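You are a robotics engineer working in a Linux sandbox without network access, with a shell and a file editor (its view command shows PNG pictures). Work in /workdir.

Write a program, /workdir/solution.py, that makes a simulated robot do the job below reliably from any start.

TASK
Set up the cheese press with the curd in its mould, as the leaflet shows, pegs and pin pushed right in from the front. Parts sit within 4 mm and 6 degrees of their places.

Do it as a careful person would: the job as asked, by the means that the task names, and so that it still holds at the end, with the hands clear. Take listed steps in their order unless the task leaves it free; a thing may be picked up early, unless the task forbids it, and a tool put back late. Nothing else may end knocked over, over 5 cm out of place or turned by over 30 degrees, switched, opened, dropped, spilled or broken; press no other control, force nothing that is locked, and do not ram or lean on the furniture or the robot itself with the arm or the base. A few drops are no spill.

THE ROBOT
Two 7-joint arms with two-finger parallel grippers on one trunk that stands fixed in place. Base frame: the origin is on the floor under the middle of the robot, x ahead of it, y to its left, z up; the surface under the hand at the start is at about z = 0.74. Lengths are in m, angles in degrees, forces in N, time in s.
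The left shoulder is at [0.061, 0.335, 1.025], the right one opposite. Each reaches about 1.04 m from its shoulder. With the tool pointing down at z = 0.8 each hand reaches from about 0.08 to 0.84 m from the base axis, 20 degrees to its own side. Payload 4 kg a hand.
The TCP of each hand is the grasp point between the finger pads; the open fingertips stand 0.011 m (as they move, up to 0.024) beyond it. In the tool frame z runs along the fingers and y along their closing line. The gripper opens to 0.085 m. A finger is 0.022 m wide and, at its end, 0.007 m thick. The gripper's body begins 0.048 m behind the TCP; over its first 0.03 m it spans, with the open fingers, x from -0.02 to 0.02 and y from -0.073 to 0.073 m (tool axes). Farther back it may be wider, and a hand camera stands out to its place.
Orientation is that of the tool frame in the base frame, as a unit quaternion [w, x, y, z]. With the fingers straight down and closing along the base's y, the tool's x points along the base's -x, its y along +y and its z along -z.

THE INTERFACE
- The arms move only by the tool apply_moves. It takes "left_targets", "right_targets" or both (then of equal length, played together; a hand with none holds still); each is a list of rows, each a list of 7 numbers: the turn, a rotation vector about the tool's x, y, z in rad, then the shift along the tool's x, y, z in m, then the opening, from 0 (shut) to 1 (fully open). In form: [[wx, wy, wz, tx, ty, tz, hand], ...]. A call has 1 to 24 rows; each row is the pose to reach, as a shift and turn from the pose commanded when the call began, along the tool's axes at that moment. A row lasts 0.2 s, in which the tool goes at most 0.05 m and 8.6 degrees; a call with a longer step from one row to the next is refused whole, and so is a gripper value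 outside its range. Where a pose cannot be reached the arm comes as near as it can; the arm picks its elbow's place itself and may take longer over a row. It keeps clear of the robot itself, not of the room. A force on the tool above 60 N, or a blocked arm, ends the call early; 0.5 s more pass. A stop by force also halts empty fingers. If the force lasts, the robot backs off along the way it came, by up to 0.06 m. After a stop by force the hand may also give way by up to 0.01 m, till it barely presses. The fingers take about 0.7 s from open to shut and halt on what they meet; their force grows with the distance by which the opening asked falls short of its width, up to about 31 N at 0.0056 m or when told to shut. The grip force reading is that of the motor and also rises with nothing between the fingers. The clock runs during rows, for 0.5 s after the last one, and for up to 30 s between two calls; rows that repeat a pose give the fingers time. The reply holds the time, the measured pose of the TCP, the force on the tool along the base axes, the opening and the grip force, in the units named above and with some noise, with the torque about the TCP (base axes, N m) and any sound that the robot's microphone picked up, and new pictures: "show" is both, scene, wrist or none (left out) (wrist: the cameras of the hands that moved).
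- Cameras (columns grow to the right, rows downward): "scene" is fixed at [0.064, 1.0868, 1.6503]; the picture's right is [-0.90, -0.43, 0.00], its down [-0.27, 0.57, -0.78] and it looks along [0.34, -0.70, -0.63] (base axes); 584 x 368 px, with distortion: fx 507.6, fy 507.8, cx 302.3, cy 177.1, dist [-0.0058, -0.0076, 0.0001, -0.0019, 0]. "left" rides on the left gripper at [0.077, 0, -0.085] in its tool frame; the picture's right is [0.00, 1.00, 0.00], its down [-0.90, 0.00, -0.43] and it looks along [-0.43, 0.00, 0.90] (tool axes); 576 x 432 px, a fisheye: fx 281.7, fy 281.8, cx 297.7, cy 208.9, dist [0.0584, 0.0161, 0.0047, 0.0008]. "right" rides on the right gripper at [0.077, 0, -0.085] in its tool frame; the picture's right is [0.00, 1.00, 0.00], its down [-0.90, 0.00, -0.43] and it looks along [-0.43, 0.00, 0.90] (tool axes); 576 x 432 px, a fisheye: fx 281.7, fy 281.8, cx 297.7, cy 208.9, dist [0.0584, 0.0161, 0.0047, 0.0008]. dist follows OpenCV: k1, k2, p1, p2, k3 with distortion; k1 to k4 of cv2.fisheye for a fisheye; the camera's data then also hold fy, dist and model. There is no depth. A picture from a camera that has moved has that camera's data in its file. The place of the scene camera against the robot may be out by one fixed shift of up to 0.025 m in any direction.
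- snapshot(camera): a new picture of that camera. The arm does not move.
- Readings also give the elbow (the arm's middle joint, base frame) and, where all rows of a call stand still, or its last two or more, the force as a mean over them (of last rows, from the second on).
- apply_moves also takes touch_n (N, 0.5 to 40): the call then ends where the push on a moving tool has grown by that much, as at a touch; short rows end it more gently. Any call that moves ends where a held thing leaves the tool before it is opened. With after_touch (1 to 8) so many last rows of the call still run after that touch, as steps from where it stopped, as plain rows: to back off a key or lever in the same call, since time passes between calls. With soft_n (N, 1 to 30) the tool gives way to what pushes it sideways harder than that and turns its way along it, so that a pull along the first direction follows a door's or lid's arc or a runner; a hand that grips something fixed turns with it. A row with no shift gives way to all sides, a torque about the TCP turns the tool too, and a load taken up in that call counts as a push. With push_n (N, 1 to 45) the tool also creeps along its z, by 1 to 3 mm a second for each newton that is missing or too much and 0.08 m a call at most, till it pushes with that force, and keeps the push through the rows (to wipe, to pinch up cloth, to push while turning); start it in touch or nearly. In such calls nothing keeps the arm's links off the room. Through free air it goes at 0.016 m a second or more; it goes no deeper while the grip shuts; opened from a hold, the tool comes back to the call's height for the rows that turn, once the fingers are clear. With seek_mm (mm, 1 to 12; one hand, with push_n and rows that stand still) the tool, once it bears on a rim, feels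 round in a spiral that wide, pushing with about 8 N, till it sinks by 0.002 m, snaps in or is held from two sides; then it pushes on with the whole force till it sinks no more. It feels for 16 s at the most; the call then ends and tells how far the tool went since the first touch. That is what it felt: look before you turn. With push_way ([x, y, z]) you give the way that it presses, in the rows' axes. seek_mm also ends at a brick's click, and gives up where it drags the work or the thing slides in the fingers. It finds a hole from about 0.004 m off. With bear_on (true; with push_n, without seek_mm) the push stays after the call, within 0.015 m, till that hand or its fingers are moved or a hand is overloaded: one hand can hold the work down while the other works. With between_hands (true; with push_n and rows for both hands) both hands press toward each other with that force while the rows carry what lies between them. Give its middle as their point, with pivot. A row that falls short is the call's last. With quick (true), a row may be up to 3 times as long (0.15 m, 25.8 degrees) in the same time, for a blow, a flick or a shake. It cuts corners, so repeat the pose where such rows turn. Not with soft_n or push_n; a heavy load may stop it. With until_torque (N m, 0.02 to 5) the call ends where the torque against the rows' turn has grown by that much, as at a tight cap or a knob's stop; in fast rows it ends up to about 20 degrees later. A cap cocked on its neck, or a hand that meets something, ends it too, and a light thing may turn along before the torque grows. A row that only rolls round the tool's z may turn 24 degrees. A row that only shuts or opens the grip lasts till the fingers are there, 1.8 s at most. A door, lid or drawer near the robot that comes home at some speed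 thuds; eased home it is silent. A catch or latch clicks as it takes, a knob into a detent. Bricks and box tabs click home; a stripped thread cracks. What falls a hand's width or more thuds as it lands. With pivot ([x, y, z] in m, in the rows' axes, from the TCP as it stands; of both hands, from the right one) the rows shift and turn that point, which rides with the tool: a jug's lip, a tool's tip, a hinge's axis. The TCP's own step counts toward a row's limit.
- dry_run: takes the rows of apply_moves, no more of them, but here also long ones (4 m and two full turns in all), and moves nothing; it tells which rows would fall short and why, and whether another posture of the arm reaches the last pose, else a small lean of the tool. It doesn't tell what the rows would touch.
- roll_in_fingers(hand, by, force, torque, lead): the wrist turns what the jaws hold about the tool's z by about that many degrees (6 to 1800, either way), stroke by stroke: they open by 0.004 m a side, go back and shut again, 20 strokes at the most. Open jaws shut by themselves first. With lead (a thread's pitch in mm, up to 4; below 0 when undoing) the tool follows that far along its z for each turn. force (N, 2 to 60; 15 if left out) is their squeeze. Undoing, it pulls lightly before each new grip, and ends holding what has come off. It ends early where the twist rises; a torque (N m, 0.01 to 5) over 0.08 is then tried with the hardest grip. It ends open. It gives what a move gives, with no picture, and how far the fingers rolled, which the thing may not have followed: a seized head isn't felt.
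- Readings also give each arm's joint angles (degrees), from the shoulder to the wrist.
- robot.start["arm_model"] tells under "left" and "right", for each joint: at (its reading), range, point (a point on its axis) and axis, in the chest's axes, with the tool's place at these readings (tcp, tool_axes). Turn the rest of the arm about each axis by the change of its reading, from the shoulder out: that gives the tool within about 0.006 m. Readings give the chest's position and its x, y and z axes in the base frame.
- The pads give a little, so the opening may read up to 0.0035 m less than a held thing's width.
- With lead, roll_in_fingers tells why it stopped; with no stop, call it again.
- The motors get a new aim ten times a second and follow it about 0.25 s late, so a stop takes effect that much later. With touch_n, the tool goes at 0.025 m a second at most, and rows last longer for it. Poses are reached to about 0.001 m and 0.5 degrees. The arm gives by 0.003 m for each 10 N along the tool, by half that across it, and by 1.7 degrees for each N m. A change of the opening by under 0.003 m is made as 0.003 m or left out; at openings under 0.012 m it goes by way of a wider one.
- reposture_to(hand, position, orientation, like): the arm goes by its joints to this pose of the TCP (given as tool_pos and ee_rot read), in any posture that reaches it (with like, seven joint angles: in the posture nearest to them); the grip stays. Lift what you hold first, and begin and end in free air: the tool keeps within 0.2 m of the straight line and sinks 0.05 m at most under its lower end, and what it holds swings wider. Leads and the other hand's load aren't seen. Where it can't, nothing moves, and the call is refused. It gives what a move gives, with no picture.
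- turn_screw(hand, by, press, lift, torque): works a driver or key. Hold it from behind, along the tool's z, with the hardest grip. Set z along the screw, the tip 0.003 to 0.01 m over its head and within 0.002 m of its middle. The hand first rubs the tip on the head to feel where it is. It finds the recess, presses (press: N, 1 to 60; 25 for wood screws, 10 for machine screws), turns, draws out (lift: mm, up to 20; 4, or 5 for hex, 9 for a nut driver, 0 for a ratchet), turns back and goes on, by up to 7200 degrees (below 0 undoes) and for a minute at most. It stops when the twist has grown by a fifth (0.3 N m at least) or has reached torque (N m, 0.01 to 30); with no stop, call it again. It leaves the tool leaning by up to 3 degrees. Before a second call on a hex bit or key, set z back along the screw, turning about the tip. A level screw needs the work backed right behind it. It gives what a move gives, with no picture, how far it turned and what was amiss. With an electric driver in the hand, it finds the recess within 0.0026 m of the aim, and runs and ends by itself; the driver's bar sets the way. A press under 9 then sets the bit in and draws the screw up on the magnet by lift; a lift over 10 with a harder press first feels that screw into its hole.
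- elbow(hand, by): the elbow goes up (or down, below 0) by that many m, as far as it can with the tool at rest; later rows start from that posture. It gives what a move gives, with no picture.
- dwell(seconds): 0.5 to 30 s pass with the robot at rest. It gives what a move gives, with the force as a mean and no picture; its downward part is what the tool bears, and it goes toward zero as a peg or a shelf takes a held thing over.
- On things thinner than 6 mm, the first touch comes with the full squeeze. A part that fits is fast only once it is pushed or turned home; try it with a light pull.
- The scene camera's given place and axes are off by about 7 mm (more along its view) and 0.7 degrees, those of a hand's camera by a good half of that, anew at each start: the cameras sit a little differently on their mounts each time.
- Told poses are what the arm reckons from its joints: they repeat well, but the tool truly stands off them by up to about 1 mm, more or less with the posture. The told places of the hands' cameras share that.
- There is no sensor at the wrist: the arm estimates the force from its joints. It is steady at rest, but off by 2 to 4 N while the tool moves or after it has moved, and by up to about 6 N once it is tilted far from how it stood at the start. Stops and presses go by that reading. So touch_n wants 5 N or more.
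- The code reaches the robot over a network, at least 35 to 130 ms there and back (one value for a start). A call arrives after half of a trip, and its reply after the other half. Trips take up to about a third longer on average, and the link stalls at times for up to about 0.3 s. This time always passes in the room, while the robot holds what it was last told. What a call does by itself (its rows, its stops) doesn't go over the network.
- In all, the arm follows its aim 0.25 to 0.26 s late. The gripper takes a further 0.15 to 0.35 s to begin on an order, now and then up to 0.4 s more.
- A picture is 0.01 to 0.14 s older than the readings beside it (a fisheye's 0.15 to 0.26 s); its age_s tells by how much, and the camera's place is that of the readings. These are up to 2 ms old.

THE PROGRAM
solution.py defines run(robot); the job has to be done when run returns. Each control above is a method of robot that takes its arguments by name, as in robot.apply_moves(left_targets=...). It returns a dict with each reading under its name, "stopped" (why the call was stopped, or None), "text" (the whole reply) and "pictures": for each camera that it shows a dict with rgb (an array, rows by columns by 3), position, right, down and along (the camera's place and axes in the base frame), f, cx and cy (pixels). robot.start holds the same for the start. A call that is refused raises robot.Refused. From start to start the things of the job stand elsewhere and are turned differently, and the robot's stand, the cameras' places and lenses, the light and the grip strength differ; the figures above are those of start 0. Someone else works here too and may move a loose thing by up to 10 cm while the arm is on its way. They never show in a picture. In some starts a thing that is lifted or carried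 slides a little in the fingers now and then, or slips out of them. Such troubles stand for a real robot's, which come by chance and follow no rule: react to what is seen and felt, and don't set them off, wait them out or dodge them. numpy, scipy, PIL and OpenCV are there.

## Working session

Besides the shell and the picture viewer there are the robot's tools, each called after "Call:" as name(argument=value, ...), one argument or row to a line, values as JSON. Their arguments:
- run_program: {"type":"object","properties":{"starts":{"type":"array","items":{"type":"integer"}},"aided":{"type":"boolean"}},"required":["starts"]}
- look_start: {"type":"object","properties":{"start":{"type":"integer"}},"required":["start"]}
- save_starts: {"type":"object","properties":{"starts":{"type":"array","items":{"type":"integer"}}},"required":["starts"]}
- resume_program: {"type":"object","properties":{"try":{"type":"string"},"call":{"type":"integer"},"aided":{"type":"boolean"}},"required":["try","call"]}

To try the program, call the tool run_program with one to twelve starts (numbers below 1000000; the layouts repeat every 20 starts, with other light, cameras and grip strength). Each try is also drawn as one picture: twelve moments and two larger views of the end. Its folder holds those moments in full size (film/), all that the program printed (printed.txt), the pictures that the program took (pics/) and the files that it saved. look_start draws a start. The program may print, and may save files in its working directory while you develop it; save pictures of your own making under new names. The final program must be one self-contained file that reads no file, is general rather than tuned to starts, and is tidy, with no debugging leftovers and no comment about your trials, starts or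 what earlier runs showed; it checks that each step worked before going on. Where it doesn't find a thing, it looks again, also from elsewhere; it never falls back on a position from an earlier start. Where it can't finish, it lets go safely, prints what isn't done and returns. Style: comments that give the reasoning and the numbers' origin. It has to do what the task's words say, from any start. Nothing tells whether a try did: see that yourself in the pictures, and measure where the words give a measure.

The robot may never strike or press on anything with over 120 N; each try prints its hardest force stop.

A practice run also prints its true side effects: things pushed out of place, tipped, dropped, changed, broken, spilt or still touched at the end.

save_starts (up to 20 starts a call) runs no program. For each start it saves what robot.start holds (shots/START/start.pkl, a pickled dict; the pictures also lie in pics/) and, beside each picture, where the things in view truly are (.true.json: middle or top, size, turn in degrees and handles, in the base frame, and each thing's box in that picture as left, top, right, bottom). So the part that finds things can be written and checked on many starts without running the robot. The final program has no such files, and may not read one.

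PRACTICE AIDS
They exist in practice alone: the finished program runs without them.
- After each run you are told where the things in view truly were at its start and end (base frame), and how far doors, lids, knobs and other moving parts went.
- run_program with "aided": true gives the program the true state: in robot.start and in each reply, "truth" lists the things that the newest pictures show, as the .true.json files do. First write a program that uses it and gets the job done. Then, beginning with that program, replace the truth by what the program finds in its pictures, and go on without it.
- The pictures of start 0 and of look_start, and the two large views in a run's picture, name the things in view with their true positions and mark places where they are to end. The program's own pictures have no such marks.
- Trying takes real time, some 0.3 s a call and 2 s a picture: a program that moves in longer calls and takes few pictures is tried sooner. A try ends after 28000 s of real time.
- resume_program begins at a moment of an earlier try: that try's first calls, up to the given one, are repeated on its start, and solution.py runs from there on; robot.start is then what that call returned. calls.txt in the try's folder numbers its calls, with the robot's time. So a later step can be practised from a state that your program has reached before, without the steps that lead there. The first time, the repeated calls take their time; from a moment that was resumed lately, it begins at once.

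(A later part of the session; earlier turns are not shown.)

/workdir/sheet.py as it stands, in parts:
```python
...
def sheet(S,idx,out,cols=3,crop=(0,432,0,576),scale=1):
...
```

View /workdir/start0/pics/000_scene.png

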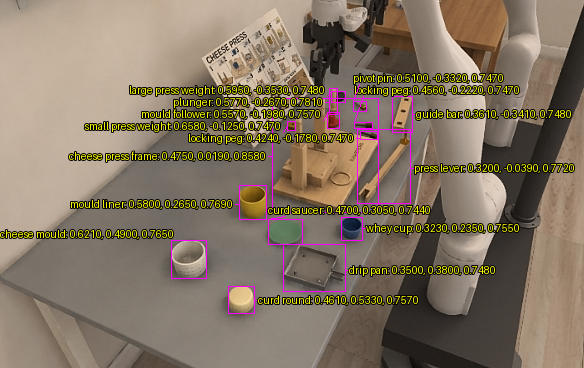

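View /workdir/start0/pics/000_left.png

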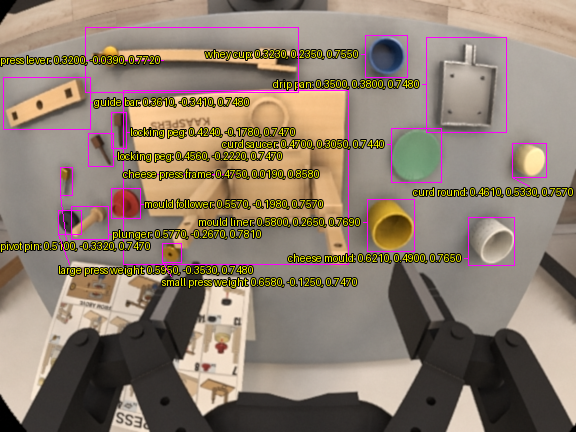

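```bash
cd /workdir; cat solution.py; cat base0.py; cat sheet.py; cat dev.py; ls tmp runs runs/*; ls shots/0 shots/0/pics; cat shots/0/pics/*left*.true.json | head -c 3000
```

```text
import numpy as np, cv2, pickle
from scipy.spatial.transform import Rotation as Rot

def quat_R(q): return Rot.from_quat([q[1],q[2],q[3],q[0]]).as_matrix()
def Rz(d): return Rot.from_euler('z',d,degrees=True).as_matrix()
def Ry(d): return Rot.from_euler('y',d,degrees=True).as_matrix()
def Rx(d): return Rot.from_euler('x',d,degrees=True).as_matrix()
DOWN=np.diag([-1.,1,-1])
CAM=np.array([0.077,0,-0.085])
class Bot:
    def __init__(s,robot):
        s.r=robot; s.last=robot.start; s.open={h:min(1,s.last[h+'_grip_width']/0.085) for h in('left','right')}; s.shots=[]
    def pose(s,h): return np.array(s.last[h+'_tool_pos']),quat_R(s.last[h+'_ee_rot'])
    def go(s,h,p,R,hand=None,step=0.04,turn=8.0,**kw):
        if hand is not None: s.open[h]=hand
        p=np.array(p,float)
        while True:
            p0,R0=s.pose(h)
            rv=Rot.from_matrix(R0.T@R).as_rotvec(); d=R0.T@(p-p0)
            n=max(1,int(np.ceil(max(np.linalg.norm(d)/step,np.degrees(np.linalg.norm(rv))/turn))))
            rows=[list(rv*k/n)+list(d*k/n)+[s.open[h]] for k in range(1,min(n,24)+1)]
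            s.last=s.r.apply_moves(**{h+'_targets':rows},**kw)
            if s.last['stopped']: print('STOP',s.last['stopped']); break
            if n<=24: break
        p1,R1=s.pose(h)
        print(h,'at',p1,'err',np.round(p1-p,4),round(np.degrees(Rot.from_matrix(R1.T@R).magnitude()),2),s.last[h+'_joint angles'])
        return s.last
    def snap(s,h,tag=''):
        r=s.r.snapshot(camera=h); pic=r['pictures'][h]; pic['tag']=tag; pic['tool']=s.pose(h); s.shots.append(pic); return pic
    def cam_at(s,h,c,R,**kw):
        return s.go(h,np.array(c)-R@CAM,R,**kw)
    def save(s,name='shots.pkl'): pickle.dump(s.shots,open(name,'wb'))
def ori(yaw,pitch=0): return Rz(yaw)@Ry(-pitch)@DOWN
ALONG=np.array([-0.4295,0,0.9031])
class Bot2(Bot):
    def __init__(s,robot):
        super().__init__(robot); s.yp={'left':np.zeros(2),'right':np.zeros(2)}
    def to(s,h,p,yaw,pitch=0,hand=None,**kw):
        if hand is not None: s.open[h]=hand
        p=np.array(p,float); pa,_=s.pose(h); a=s.yp[h]; b=np.array([yaw,pitch],float)
        n=max(1,int(np.ceil(max(np.linalg.norm(p-pa)/0.04,np.linalg.norm(b-a)/7.5))))
        path=[(pa+(p-pa)*k/n,ori(*(a+(b-a)*k/n))) for k in range(1,n+1)]+[(p,ori(*b))]*2
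        for i in range(0,len(path),22):
            p0,R0=s.pose(h)
            if np.linalg.norm(path[i][0]-p0)>0.048 or Rot.from_matrix(R0.T@path[i][1]).magnitude()>0.148: s.go(h,*path[i]); p0,R0=s.pose(h)
            rows=[list(Rot.from_matrix(R0.T@R).as_rotvec())+list(R0.T@(q-p0))+[s.open[h]] for q,R in path[i:i+22]]
            s.last=s.r.apply_moves(**{h+'_targets':rows},**kw)
            if s.last['stopped']: print('STOP',s.last['stopped']); break
        s.yp[h]=b
        p1,R1=s.pose(h)
        e=np.linalg.norm(p1-p)
        if e>0.002: print(h,'at',p1,'err',np.round(p1-p,4),round(np.degrees(Rot.from_matrix(R1.T@ori(*b)).magnitude()),2),s.last[h+'_joint angles'])
    def view(s,h,pt,dist,yaw,pitch,tag='',off=12):
        R=ori(yaw,pitch); d=R@Ry(off)@ALONG
        p=np.array(pt)-d*dist-R@CAM
        S=np.array([0.061,0.335 if h=='left' else -0.335,1.025]); W=p-0.3095*R[:,2]; D=np.linalg.norm(W-S)
        if not 0.27<D<0.72: print('skip',tag,yaw,pitch,D); return
        n=(W-S)/D; a=(0.4208**2-0.3143**2+D*D)/(2*D); up=np.array([0,0,1.])-n*n[2]; up/=np.linalg.norm(up)
        E=S+a*n+np.sqrt(0.4208**2-a*a)*up; j6=np.degrees(np.arccos((W-E)@R[:,2]/0.3143))
        if j6>114: print('skip j6',tag,yaw,pitch,j6); return
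        s.to(h,p,yaw,pitch); s.snap(h,tag)
def run(robot):
    b=Bot2(robot)
    T={t['name']:np.array(t['centre']) for t in robot.start['truth']}
    pickle.dump(robot.start['truth'],open('truth.pkl','wb'))
    F=T['cheese press frame'].copy(); F[2]=0
    def f(u,v,z): return F+Rz(1)@np.array([v,-u,z])
    L,R='left','right'
    def snap(h,tag):
        b.last=robot.dwell(seconds=0.5); r=robot.snapshot(camera=h); pic=r['pictures'][h]; pic['tag']=tag; pic['hand']=h; pic['read']=b.last; b.shots.append(pic)
    b.snap=snap
    b.to(R,[0.35,-0.55,1.12],-40)
    for y,p in((0,0),(90,0),(180,-20),(270,0),(270,20),(90,-25),(0,25)):
        b.view(L,f(-0.03,0,0.80),0.34,y,p,'frame')
    b.to(L,[0.35,0.55,1.12],40)
    for y,p in((0,0),(-90,0),(-180,-20),(-270,0),(-270,20),(-90,-25),(0,25)):
        b.view(R,f(0,0,0.80),0.34,y,p,'frame')
    b.to(R,[0.45,-0.15,1.1],-30)
    things=[t for t in robot.start['truth'] if t['centre'][1]<-0.03 and t['name']not in('leaflet','small press weight')]
    for t in things:
        p=np.array(t['centre']); n=t['name']
        d=0.2 if n in('guide bar',) else 0.125
        if n=='plunger': d=0.16
        b.to(R,[p[0]-0.03,min(p[1],-0.1),1.02],-60,0)
        if n=='press lever':
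            q=p+[-0.013,-0.125,0]
            b.view(R,q,0.17,-60,-10,n); b.view(R,q,0.17,-170,-50,n)
        else:
            b.view(R,p,d,-90,-10,n)
            b.view(R,p,d+0.04,-170,-60,n) if n!='guide bar' else b.view(R,p,d,-20,10,n)
        p1,_=b.pose(R); b.to(R,[p1[0],p1[1],1.02],*b.yp[R])
    b.to(R,[0.42,-0.2,1.02],0)
    b.to(L,[0.42,0.2,1.1],90,-80)
    for yaw,hand in((0,1),(0,0),(-90,0),(-90,1),(-270,1)):
        b.to(R,[0.42,-0.2,1.02],yaw,hand=hand); robot.dwell(seconds=1); b.snap(L,f'hand {yaw} {hand}'); 
        if yaw==-90: b.snap(R,f'fingers {hand}')
    b.to(L,[0.42,0.3,1.1],90,0)
    for h,p,y in((R,[0.5,-0.5],-90),(L,[0.38,0.6],90)):
        b.to(h,p+[1.0],y,hand=0); b.to(h,p+[0.775],y)
        for i in range(2):
            r=robot.apply_moves(**{h+'_targets':[[0,0,0,0,0,0.002*k,0] for k in range(1,13)]},touch_n=6); print(r['text'] if h==R and i==0 else ''); b.last=r
            print(h,r['stopped'],r[h+'_tool_pos'],r[h+'_force']); r=robot.dwell(seconds=1); b.last=r; print(r[h+'_tool_pos'],r[h+'_force'],r[h+'_grip_width'])
            b.to(h,p+[0.775],y)
        b.to(h,p+[0.9],y)
    print(robot.dry_run(left_targets=[[0,0,0,0,0,-0.1,1],[0,0,0,0,0,-0.9,1]]))
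    print(robot.dry_run(left_targets=[[0,0,0,0,0,-0.1,1]]))
    b.save()
import numpy as np, cv2, pickle
from scipy.spatial.transform import Rotation as Rot

def quat_R(q): return Rot.from_quat([q[1],q[2],q[3],q[0]]).as_matrix()
def Rz(d): return Rot.from_euler('z',d,degrees=True).as_matrix()
def Ry(d): return Rot.from_euler('y',d,degrees=True).as_matrix()
def Rx(d): return Rot.from_euler('x',d,degrees=True).as_matrix()
DOWN=np.diag([-1.,1,-1])
CAM=np.array([0.077,0,-0.085])
class Bot:
    def __init__(s,robot):
        s.r=robot; s.last=robot.start; s.open={h:min(1,s.last[h+'_grip_width']/0.085) for h in('left','right')}; s.shots=[]
    def pose(s,h): return np.array(s.last[h+'_tool_pos']),quat_R(s.last[h+'_ee_rot'])
    def go(s,h,p,R,hand=None,step=0.04,turn=8.0,**kw):
        if hand is not None: s.open[h]=hand
        p=np.array(p,float)
        while True:
            p0,R0=s.pose(h)
            rv=Rot.from_matrix(R0.T@R).as_rotvec(); d=R0.T@(p-p0)
            n=max(1,int(np.ceil(max(np.linalg.norm(d)/step,np.degrees(np.linalg.norm(rv))/turn))))
            rows=[list(rv*k/n)+list(d*k/n)+[s.open[h]] for k in range(1,min(n,24)+1)]
            s.last=s.r.apply_moves(**{h+'_targets':rows},**kw)
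            if s.last['stopped']: print('STOP',s.last['stopped']); break
            if n<=24: break
        p1,R1=s.pose(h)
        print(h,'at',p1,'err',np.round(p1-p,4),round(np.degrees(Rot.from_matrix(R1.T@R).magnitude()),2),s.last[h+'_joint angles'])
        return s.last
    def snap(s,h,tag=''):
        r=s.r.snapshot(camera=h); pic=r['pictures'][h]; pic['tag']=tag; pic['tool']=s.pose(h); s.shots.append(pic); return pic
    def cam_at(s,h,c,R,**kw):
        return s.go(h,np.array(c)-R@CAM,R,**kw)
    def save(s,name='shots.pkl'): pickle.dump(s.shots,open(name,'wb'))
def ori(yaw,pitch=0): return Rz(yaw)@Ry(-pitch)@DOWN
ALONG=np.array([-0.4295,0,0.9031])
class Bot2(Bot):
    def __init__(s,robot):
        super().__init__(robot); s.yp={'left':np.zeros(2),'right':np.zeros(2)}
    def to(s,h,p,yaw,pitch=0,hand=None,**kw):
        if hand is not None: s.open[h]=hand
        p=np.array(p,float); pa,_=s.pose(h); a=s.yp[h]; b=np.array([yaw,pitch],float)
        n=max(1,int(np.ceil(max(np.linalg.norm(p-pa)/0.04,np.linalg.norm(b-a)/7.5))))
        path=[(pa+(p-pa)*k/n,ori(*(a+(b-a)*k/n))) for k in range(1,n+1)]+[(p,ori(*b))]*2
        for i in range(0,len(path),22):
            p0,R0=s.pose(h)
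            if np.linalg.norm(path[i][0]-p0)>0.048 or Rot.from_matrix(R0.T@path[i][1]).magnitude()>0.148: s.go(h,*path[i]); p0,R0=s.pose(h)
            rows=[list(Rot.from_matrix(R0.T@R).as_rotvec())+list(R0.T@(q-p0))+[s.open[h]] for q,R in path[i:i+22]]
            s.last=s.r.apply_moves(**{h+'_targets':rows},**kw)
            if s.last['stopped']: print('STOP',s.last['stopped']); break
        s.yp[h]=b
        p1,R1=s.pose(h)
        e=np.linalg.norm(p1-p)
        if e>0.002: print(h,'at',p1,'err',np.round(p1-p,4),round(np.degrees(Rot.from_matrix(R1.T@ori(*b)).magnitude()),2),s.last[h+'_joint angles'])
    def view(s,h,pt,dist,yaw,pitch,tag='',off=12):
        R=ori(yaw,pitch); d=R@Ry(off)@ALONG
        p=np.array(pt)-d*dist-R@CAM
        S=np.array([0.061,0.335 if h=='left' else -0.335,1.025]); W=p-0.3095*R[:,2]; D=np.linalg.norm(W-S)
        if not 0.27<D<0.72: print('skip',tag,yaw,pitch,D); return
        n=(W-S)/D; a=(0.4208**2-0.3143**2+D*D)/(2*D); up=np.array([0,0,1.])-n*n[2]; up/=np.linalg.norm(up)
        E=S+a*n+np.sqrt(0.4208**2-a*a)*up; j6=np.degrees(np.arccos((W-E)@R[:,2]/0.3143))
        if j6>114: print('skip j6',tag,yaw,pitch,j6); return
        s.to(h,p,yaw,pitch); s.snap(h,tag)
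import pickle,cv2,numpy as np,sys
def sheet(S,idx,out,cols=3,crop=(0,432,0,576),scale=1):
    ims=[]
    for i in idx:
        im=S[i]['rgb'][crop[0]:crop[1],crop[2]:crop[3],::-1].copy()
        if scale!=1: im=cv2.resize(im,None,fx=scale,fy=scale,interpolation=cv2.INTER_CUBIC if scale>1 else cv2.INTER_AREA)
        cv2.putText(im,f"{i} {S[i].get('tag','')}",(3,14),0,0.5,(0,255,255),1); ims.append(im)
    while len(ims)%cols: ims.append(np.zeros_like(ims[0]))
    cv2.imwrite(out,np.vstack([np.hstack(ims[r:r+cols]) for r in range(0,len(ims),cols)]))
"""development helpers: shape fitting and overlays"""
import pickle, numpy as np, cv2, sys
sys.path.insert(0,'/workdir/src')
from a_geom import *
MOUNT=shift(0.077,0,-0.0853)@turn('y',-25.5)@turn('z',90)
class V:
    def __init__(s,pic,hand):
        s.pic=pic; s.hand=hand; s.rgb=pic['rgb']
        C=np.eye(4); C[:3,:3]=Rotation.from_matrix(np.c_[pic['right'],pic['down'],pic['along']]).as_matrix(); C[:3,3]=pic['position']
        s.tool=C@inv(MOUNT if hand=='right' else shift(0,0,0.002)@MOUNT)
        f=s.rgb.astype(np.float32); g=f.mean(2,keepdims=True)
        s.img=cv2.GaussianBlur(g+(f-g)*1.5,(0,0),0.6)
    def project(s,P):
        p=s.pic; r=np.hypot(P[:,0],P[:,1]); th=np.arctan2(r,P[:,2]); k=p['dist']; t2=th*th
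        d=th*(1+t2*(k[0]+t2*(k[1]+t2*(k[2]+t2*k[3]))))/np.maximum(r,1e-9)
        return np.c_[p['f']*d*P[:,0]+p['cx'],p['fy']*d*P[:,1]+p['cy']]
    def free(s,uv):
        u,v=uv.T; return (u>4)&(u<571)&(v>4)&((v<238)|((v<360)&(abs(u-296)<75)))
    def search(s,uv,n,reach):
        off=np.arange(-reach-1,reach+1.01,0.5); t=np.c_[-n[:,1],n[:,0]]
        prof=0
        for k in(-1.2,0,1.2):
            m=(uv[:,None]+off[None,:,None]*n[:,None]+k*t[:,None]).astype(np.float32)
            prof=prof+cv2.remap(s.img,m[...,0],m[...,1],cv2.INTER_CUBIC,borderMode=cv2.BORDER_REPLICATE)/3
        g=np.linalg.norm(prof[:,2:]-prof[:,:-2],axis=2)/1.732; off=off[1:-1]
        pk=(g[:,1:-1]>g[:,:-2])&(g[:,1:-1]>=g[:,2:])
        sc=pk*np.sqrt(g[:,1:-1])*np.exp(-0.5*(off[1:-1]/(0.6*reach))**2)
        j=sc.argmax(1)+1; i=np.arange(len(j)); a,b,c=g[i,j-1],g[i,j],g[i,j+1]
        d=off[j]+0.25*(a-c)/np.minimum(a-2*b+c,-1e-6)
        return d,b*(sc.max(1)>0)
def shape_fit(make,prm,free,views,idx,T0,sig,mounts,fit_mount=False,slop=0.0,reaches=(8,6,4,3,3,2,2,2),held=False,verbose=True,occ=None):
    """prm: dict of mm; T0: object pose; sig: 6 sigmas of the object's pose"""
    prm=dict(prm); T=T0.copy(); hands=sorted({views[i].hand for i in idx}); sl={i:np.eye(4) for i in idx}
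    for it,reach in enumerate(reaches):
        sh=make(**prm); alt=[make(**{**prm,k:prm[k]+1e-3}) for k in free]
        nf=len(free); N=nf+6+6*len(hands)+6*len(idx); H=np.zeros((N,N)); gv=np.zeros(N); res=[]
        for n_i,i in enumerate(idx):
            v=views[i]; M=mounts[v.hand]; Tt=v.tool@sl[i]; A=inv(M)@T if held else inv(Tt@M)@T; eye=inv(A)[:3,3]
            P,Tg=sh.outline(eye); Pc=carry(A,P); uv=v.project(Pc); ok=~sh.hides(eye,P)&(Pc[:,2]>0.02)
            if not held: ok&=v.free(uv)
            if occ: ok&=occ(P)
            if ok.sum()<3: continue
            tt=v.project(carry(A,P+Tg*1e-4))-uv; ok&=np.linalg.norm(tt,axis=1)>0.3*1e-4*282/np.linalg.norm(Pc,axis=1)
            tt=unit(tt); n=np.c_[-tt[:,1],tt[:,0]][ok]; P,Pc,uv=P[ok],Pc[ok],uv[ok]
            d,st=v.search(uv,n,reach)
            g=np.stack([((v.project(Pc+e*1e-5)-uv)*n).sum(1)/1e-5 for e in np.eye(3)],1)
            J=np.zeros((len(P),N))
            for k,a in enumerate(alt):
                P2=a.outline(eye)[0]
                if len(P2)==len(ok): J[:,k]=((P2[ok]-P)@A[:3,:3].T*g).sum(1)/1e-3
            go=g@A[:3,:3]; J[:,nf:nf+6]=np.c_[go,np.cross(P,go)]
            k=nf+6+6*hands.index(v.hand); J[:,k:k+6]=-np.c_[g,np.cross(Pc,g)]
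            if not held:
                gt=g@M[:3,:3].T; k=nf+6+6*len(hands)+6*n_i; J[:,k:k+6]=-np.c_[gt,np.cross(carry(M,Pc),gt)]
            w=np.clip(st/8,0,1)**2/(1+(d/(0.3*reach))**2)**2
            H+=J.T@(J*w[:,None]); gv+=J.T@(w*d); res.append((d,w))
        pr=np.r_[[3.0]*nf,np.maximum(sig,1e-8),np.tile([4e-3]*3+[0.008]*3 if fit_mount else [1e-8]*6,len(hands)),np.tile([max(slop,1e-8)]*3+[max(slop,1e-8)*1.5]*3,len(idx))]
        cur=np.r_[[0]*nf,twist(inv(T0)@T),np.concatenate([twist(inv(MOUNT)@mounts[h]) if fit_mount else np.zeros(6) for h in hands]),np.concatenate([twist(sl[i]) for i in idx])]
        Hs=H*np.outer(pr,pr)+np.eye(N); x=pr*np.linalg.solve(Hs,pr*gv-cur/pr)
        for k,name in enumerate(free): prm[name]+=float(np.clip(x[k],-2,2))
        T=T@untwist(x[nf:nf+6])
        for k,h in enumerate(hands): mounts[h]=mounts[h]@untwist(x[nf+6+6*k:nf+12+6*k])
        for k,i in enumerate(idx): sl[i]=sl[i]@untwist(x[nf+6+6*len(hands)+6*k:][:6])
    d=np.concatenate([r[0] for r in res]); w=np.concatenate([r[1] for r in res])
    if verbose:
        print('rms %.2f wmean %.2f n %d'%(np.sqrt((w*d*d).sum()/w.sum()),w.mean(),len(d)),'pose',np.round(T[:3,3],4),round(heading(T[:3,0]),2))
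        print('  ',{k:round(prm[k],2) for k in free})
    return prm,T,sl
def overlay(v,sh,A,scale=3,box=None,im=None,col=(0,255,0)):
    eye=inv(A)[:3,3]; P,Tg=sh.outline(eye); ok=~sh.hides(eye,P)&(carry(A,P)[:,2]>0.02)
    uv=v.project(carry(A,P[ok]))
    if im is None: im=cv2.resize(v.rgb[:,:,::-1],None,fx=scale,fy=scale,interpolation=cv2.INTER_CUBIC)
    for p in (uv+0.5)*scale-0.5: cv2.circle(im,(int(round(p[0])),int(round(p[1]))),0 if scale<3 else 1,col,-1)
    return im,uv
def crop(im,uv,scale,size=400):
    ok=(uv[:,0]>0)&(uv[:,0]<576)&(uv[:,1]>0)&(uv[:,1]<432)
    lo,hi=uv[ok].min(0),uv[ok].max(0); c=(lo+hi)/2*scale; r=int(max(hi-lo)/2*scale*1.12)+8
    return cv2.resize(cv2.getRectSubPix(im,(2*r,2*r),(float(c[0]),float(c[1]))),(size,size),interpolation=cv2.INTER_AREA)
def grid(ims,cols,out):
    ims=list(ims)
    while len(ims)%cols: ims.append(np.zeros_like(ims[0]))
    cv2.imwrite(out,np.vstack([np.hstack(ims[r:r+cols]) for r in range(0,len(ims),cols)]))
runs:
002_start1
003_start8
004_start1
005_start1
006_start0
007_start0

runs/002_start1:
pics

runs/003_start8:
calls.txt
film
film.png
pics
printed.txt
shots.pkl
solution.py

runs/004_start1:
calls.txt
film
film.png
pics
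printed.txt
solution.py
truth.pkl

runs/005_start1:
calls.txt
film
film.png
pics
printed.txt
shots.pkl
solution.py
truth.pkl

runs/006_start0:
calls.txt
film
film.png
pics
printed.txt
solution.py
truth.pkl

runs/007_start0:
calls.txt
film
film.png
pics
printed.txt
shots.pkl
solution.py
truth.pkl

tmp:
a.png
b.png
cal7.pkl
frame.pkl
frame2.pkl
m.png
m2.png
shots/0:
pics
start.pkl

shots/0/pics:
000_left.json
000_left.png
000_left.true.json
000_right.json
000_right.png
000_right.true.json
000_scene.json
000_scene.png
000_scene.true.json
{"time_s": 0.0, "things": [{"name": "cheese press frame", "centre": [0.475, 0.019, 0.858], "size": [0.33, 0.195, 0.236], "yaw": -89.0, "tilt": 0, "foot_top_z": [0.74, 0.976], "box": [123, 90, 348, 264]}, {"name": "whey cup", "centre": [0.323, 0.235, 0.755], "size": [0.052, 0.052, 0.031], "yaw": 8.0, "tilt": 0, "foot_top_z": [0.74, 0.771], "box": [365, 35, 407, 77]}, {"name": "drip pan", "centre": [0.35, 0.38, 0.748], "size": [0.098, 0.127, 0.016], "yaw": -86.0, "tilt": 0, "foot_top_z": [0.74, 0.756], "box": [426, 37, 506, 132]}, {"name": "cheese mould", "centre": [0.621, 0.49, 0.765], "size": [0.076, 0.076, 0.05], "yaw": -99.0, "tilt": 0, "foot_top_z": [0.74, 0.79], "box": [468, 217, 514, 265]}, {"name": "mould liner", "centre": [0.58, 0.265, 0.769], "size": [0.068, 0.068, 0.058], "yaw": 130.0, "tilt": 0, "foot_top_z": [0.74, 0.798], "box": [367, 199, 414, 251]}, {"name": "curd round", "centre": [0.461, 0.533, 0.757], "size": [0.054, 0.054, 0.034], "yaw": -132.0, "tilt": 0, "foot_top_z": [0.74, 0.774], "box": [512, 143, 546, 177]}, {"name": "mould follower", "centre": [0.557, -0.198, 0.757], "size": [0.056, 0.056, 0.034], "yaw": -173.0, "tilt": 0, "foot_top_z": [0.74, 0.774], "box": [111, 188, 140, 218]}, {"name": "guide bar", "centre": [0.361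, -0.341, 0.748], "size": [0.194, 0.034, 0.016], "yaw": 98.0, "tilt": 0, "foot_top_z": [0.74, 0.756], "box": [3, 77, 90, 129]}, {"name": "locking peg", "centre": [0.424, -0.178, 0.747], "size": [0.014, 0.014, 0.056], "yaw": -97.0, "tilt": 90, "foot_top_z": [0.74, 0.754], "box": [111, 112, 126, 148]}, {"name": "locking peg", "centre": [0.456, -0.222, 0.747], "size": [0.014, 0.014, 0.056], "yaw": -68.0, "tilt": 90, "foot_top_z": [0.74, 0.754], "box": [88, 133, 113, 166]}, {"name": "plunger", "centre": [0.577, -0.267, 0.781], "size": [0.03, 0.03, 0.082], "yaw": -113.0, "tilt": 180, "foot_top_z": [0.74, 0.822], "box": [71, 206, 108, 239]}, {"name": "press lever", "centre": [0.32, -0.039, 0.772], "size": [0.305, 0.03, 0.064], "yaw": -96.0, "tilt": 0, "foot_top_z": [0.74, 0.804], "box": [85, 27, 298, 92]}, {"name": "pivot pin", "centre": [0.51, -0.332, 0.747], "size": [0.014, 0.014, 0.059], "yaw": -120.0, "tilt": 90, "foot_top_z": [0.74, 0.754], "box": [60, 167, 72, 195]}, {"name": "large press weight", "centre": [0.595, -0.353, 0.748], "size": [0.048, 0.048, 0.016], "yaw": 118.0, "tilt": 0, "foot_top_z": [0.74, 0.756], "box": [58, 210, 81, 234]}, {"name": "small press weight", "centre": [0.658, -0.125, 0.747], "size": [0.034, 0.034, 0.014], "yaw": -50.0, "tilt": 0, "foot_top_z": [0.74, 0.754], "box": [162, 243, 181, 262]}, {"name": "curd saucer", "centre": [0.47, 0.305, 0.744], "size": [0.086, 0.086, 0.009], "yaw": -90.0, "tilt": 0, "foot_top_z": [0.74, 0.749], "box": [391, 128, 441, 182]}]}
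```

```bash
cd /workdir; ls runs/003_start8/pics | head -40; cat runs/003_start8/printed.txt | head -40; python3 -c "
import pickle
S=pickle.load(open('runs/003_start8/shots.pkl','rb'))
for i,s in enumerate(S): print(i,s.get('tag'),s['position'])
S=pickle.load(open('runs/005_start1/shots.pkl','rb'))
print([(i,s.get('tag')) for i,s in enumerate(S)])
S=pickle.load(open('runs/007_start0/shots.pkl','rb'))
print([(i,s.get('tag')) for i,s in enumerate(S)])
"
```

```text
000_left.json
000_left.png
000_right.json
000_right.png
000_scene.json
000_scene.png
003_right.json
003_right.png
006_right.json
006_right.png
008_right.json
008_right.png
010_right.json
010_right.png
012_right.json
012_right.png
015_right.json
015_right.png
017_right.json
017_right.png
019_right.json
019_right.png
021_right.json
021_right.png
024_right.json
024_right.png
[{'name': 'cheese press frame', 'centre': [0.43, 0.006, 0.858], 'size': [0.33, 0.195, 0.236], 'yaw': -94.0, 'tilt': 0, 'foot_top_z': [0.74, 0.976]}, {'name': 'whey cup', 'centre': [0.298, 0.324, 0.755], 'size': [0.052, 0.052, 0.031], 'yaw': -49.0, 'tilt': 0, 'foot_top_z': [0.74, 0.771]}, {'name': 'drip pan', 'centre': [0.313, 0.456, 0.748], 'size': [0.098, 0.127, 0.016], 'yaw': 164.0, 'tilt': 0, 'foot_top_z': [0.74, 0.756]}, {'name': 'cheese mould', 'centre': [0.501, 0.439, 0.765], 'size': [0.076, 0.076, 0.05], 'yaw': -174.0, 'tilt': 0, 'foot_top_z': [0.74, 0.79]}, {'name': 'mould liner', 'centre': [0.518, 0.319, 0.769], 'size': [0.068, 0.068, 0.058], 'yaw': -99.0, 'tilt': 0, 'foot_top_z': [0.74, 0.798]}, {'name': 'curd round', 'centre': [0.653, 0.082, 0.757], 'size': [0.054, 0.054, 0.034], 'yaw': -132.0, 'tilt': 0, 'foot_top_z': [0.74, 0.774]}, {'name': 'mould follower', 'centre': [0.553, -0.246, 0.757], 'size': [0.056, 0.056, 0.034], 'yaw':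 -97.0, 'tilt': 0, 'foot_top_z': [0.74, 0.774]}, {'name': 'guide bar', 'centre': [0.392, -0.483, 0.748], 'size': [0.194, 0.034, 0.016], 'yaw': -107.0, 'tilt': 0, 'foot_top_z': [0.74, 0.756]}, {'name': 'locking peg', 'centre': [0.453, -0.203, 0.747], 'size': [0.014, 0.014, 0.056], 'yaw': -111.0, 'tilt': 90, 'foot_top_z': [0.74, 0.754]}, {'name': 'locking peg', 'centre': [0.355, -0.291, 0.747], 'size': [0.014, 0.014, 0.056], 'yaw': -104.0, 'tilt': 90, 'foot_top_z': [0.74, 0.754]}, {'name': 'plunger', 'centre': [0.446, -0.335, 0.781], 'size': [0.03, 0.03, 0.082], 'yaw': -91.0, 'tilt': 180, 'foot_top_z': [0.74, 0.822]}, {'name': 'press lever', 'centre': [0.277, -0.082, 0.772], 'size': [0.305, 0.03, 0.064], 'yaw': -95.0, 'tilt': 0, 'foot_top_z': [0.74, 0.804]}, {'name': 'pivot pin', 'centre': [0.506, -0.368, 0.747], 'size': [0.014, 0.014, 0.059], 'yaw': -107.0, 'tilt': 90, 'foot_top_z': [0.74, 0.754]}, {'name': 'large press weight', 'centre': [0.589, -0.339, 0.748], 'size': [0.048, 0.048, 0.016], 'yaw': 169.0, 'tilt': 0, 'foot_top_z': [0.74, 0.756]}, {'name': 'small press weight', 'centre': [0.358, -0.227, 0.747], 'size': [0.034, 0.034, 0.014], 'yaw': -100.0, 'tilt': 0, 'foot_top_z': [0.74, 0.754]}, {'name': 'leaflet', 'centre': [0.779, -0.204, 0.873], 'size': [0.42, 0.193, 0.265], 'yaw': -82.0, 'tilt': 0, 'foot_top_z': [0.74, 1.005]}]
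left at [0.4004 0.3495 1.1001] err [ 0.0004 -0.0005  0.0001] 0.16 [-53.7, 9.0, -58.2, 91.3, 7.6, 84.0, 175.0]
right at [ 0.6435 -0.2197  0.9874] err [-0.0004 -0.0006 -0.0008] 0.4 [-24.7, 31.3, -54.0, 103.7, 66.5, 32.8, 120.6]
time_s: 4.0
left_tool_pos: [0.4003, 0.3494, 1.1001]
left_ee_rot: [0.0, -0.001, 1.0, 0.0]
left_force: [0.3, -0.8, -2.9]
left_torque: [0.08, -0.01, -0.04]
left_grip_width: 0.0852
left_grasp_force: 0.1
left_joint angles: [-53.5, 8.9, -58.0, 91.3, 7.6, 84.0, 174.9]
left_elbow: [0.0891, 0.383, 1.441]
right_tool_pos: [0.6435, -0.2197, 0.9874]
right_ee_rot: [0.322, -0.067, 0.944, 0.021]
right_force: [0.1, -1.7, 1.8]
right_torque: [0.27, -0.09, 0.3]
right_grip_width: 0.0852
right_grasp_force: 0.1
right_joint angles: [-24.7, 31.3, -54.0, 103.7, 66.5, 32.8, 120.6]
right_elbow: [0.2508, -0.427, 1.387]
right joints allow a turn about the tool's z of: [360.0, -60.0]
chest position: [0.0002, -0.0002, 1.0247]
chest axes: [[1.0, 0.0, 0.0], [0.0, 1.0, 0.0], [0.0, 0.0, 1.0]]
right at [ 0.7616 -0.0714  1.0044] err [0.001  0.     0.0012] 0.05 [1.2, 48.3, -50.3, 68.5, 66.2, 51.8, 126.4]
right at [ 0.7777 -0.2009  1.0037] err [-0.001  -0.0007  0.0005] 0.2 [-16.1, 47.1, -55.0, 74.9, 63.8, 45.5, 136.8]
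right at [ 0.7968 -0.3275  1.0037] err [-0.      0.0014  0.0005] 0.32 [-30.3, 50.3, -59.9, 72.4, 58.6, 44.2, 153.6]
right at [ 0.7629 -0.3349  0.9356] err [-0.0005 -0.0013 -0.0009] 0.38 [-32.2, 49.5, -53.7, 85.9, 67.0, 32.7, 141.2]
right at [ 0.7456 -0.2048  0.9369] err [0.0003 0.0001 0.0004] 0.46 [-14.7, 45.4, -46.3, 87.7, 71.8, 34.5, 122.7]
right at [ 0.7269 -0.0766  0.936 ] err [-0.0003 -0.0005 -0.0005] 0.35 [1.4, 47.4, -44.4, 82.4, 73.7, 42.2, 112.0]
right at [ 0.7049 -0.078   0.8922] err [-0.      0.0013  0.0002] 0.3 [3.3, 47.4, -39.4, 89.9, 81.9, 36.5, 100.0]
right at [ 0.723  -0.2088  0.8923] err [-0.     -0.0008  0.0003] 0.47 [-12.8, 45.0, -39.5, 95.7, 82.9, 26.6, 108.7]
right at [ 0.7413 -0.3355  0.8923] err [0.0002 0.0012 0.0003] 0.41 [-31.3, 49.0, -47.2, 92.8, 73.5, 24.5, 133.0]
0  [ 0.5317 -0.235   1.0081]
1  [ 0.6493 -0.0867  1.024 ]
2  [ 0.6658 -0.2167  1.0229]
3  [ 0.6848 -0.344   1.0225]
4  [ 0.6507 -0.3498  0.9549]
5  [ 0.6334 -0.2189  0.9562]
6  [ 0.6146 -0.0917  0.9557]
7  [ 0.5927 -0.094   0.9118]
8  [ 0.6109 -0.2245  0.9111]
9  [ 0.6295 -0.3523  0.9117]
[(0, 'frame'), (1, 'frame'), (2, 'frame'), (3, 'frame'), (4, 'frame'), (5, 'frame'), (6, 'frame'), (7, 'frame'), (8, 'front'), (9, 'tall'), (10, 'short'), (11, 'short'), (12, 'tall'), (13, 'talltop'), (14, 'top'), (15, 'ring'), (16, 'mould liner'), (17, 'drip pan'), (18, 'drip pan'), (19, 'cheese mould'), (20, 'cheese mould'), (21, 'whey cup'), (22, 'whey cup'), (23, 'curd saucer'), (24, 'curd saucer'), (25, 'curd round'), (26, 'curd round'), (27, 'mould follower'), (28, 'mould follower'), (29, 'guide bar'), (30, 'guide bar'), (31, 'locking peg'), (32, 'locking peg'), (33, 'locking peg'), (34, 'locking peg'), (35, 'plunger'), (36, 'plunger'), (37, 'press lever'), (38, 'press lever'), (39, 'press lever'),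 (40, 'press lever'), (41, 'pivot pin'), (42, 'pivot pin'), (43, 'large press weight'), (44, 'large press weight'), (45, 'small press weight'), (46, 'small press weight')]
[(0, 'frame'), (1, 'frame'), (2, 'frame'), (3, 'frame'), (4, 'frame'), (5, 'frame'), (6, 'frame'), (7, 'frame'), (8, 'frame'), (9, 'frame'), (10, 'frame'), (11, 'frame'), (12, 'frame'), (13, 'frame'), (14, 'mould follower'), (15, 'guide bar'), (16, 'guide bar'), (17, 'locking peg'), (18, 'locking peg'), (19, 'plunger'), (20, 'press lever'), (21, 'pivot pin'), (22, 'large press weight'), (23, 'hand 0 1'), (24, 'hand 0 0'), (25, 'hand -90 0'), (26, 'fingers 0'), (27, 'hand -90 1'), (28, 'fingers 1'), (29, 'hand -270 1')]
```

```bash
cd /workdir; python3 -c "
import pickle
from sheet import sheet
S=pickle.load(open('runs/003_start8/shots.pkl','rb'))
sheet(S,[1,2,3,4,5,6,7,8,9],'tmp/m.png',3,crop=(0,300,0,576))
S=pickle.load(open('runs/005_start1/shots.pkl','rb'))
sheet(S,[0,3,8,9,14,17,27,31,35,37,39,41],'tmp/m2.png',3,crop=(0,300,0,576))
"
```

```text
(no output)
```

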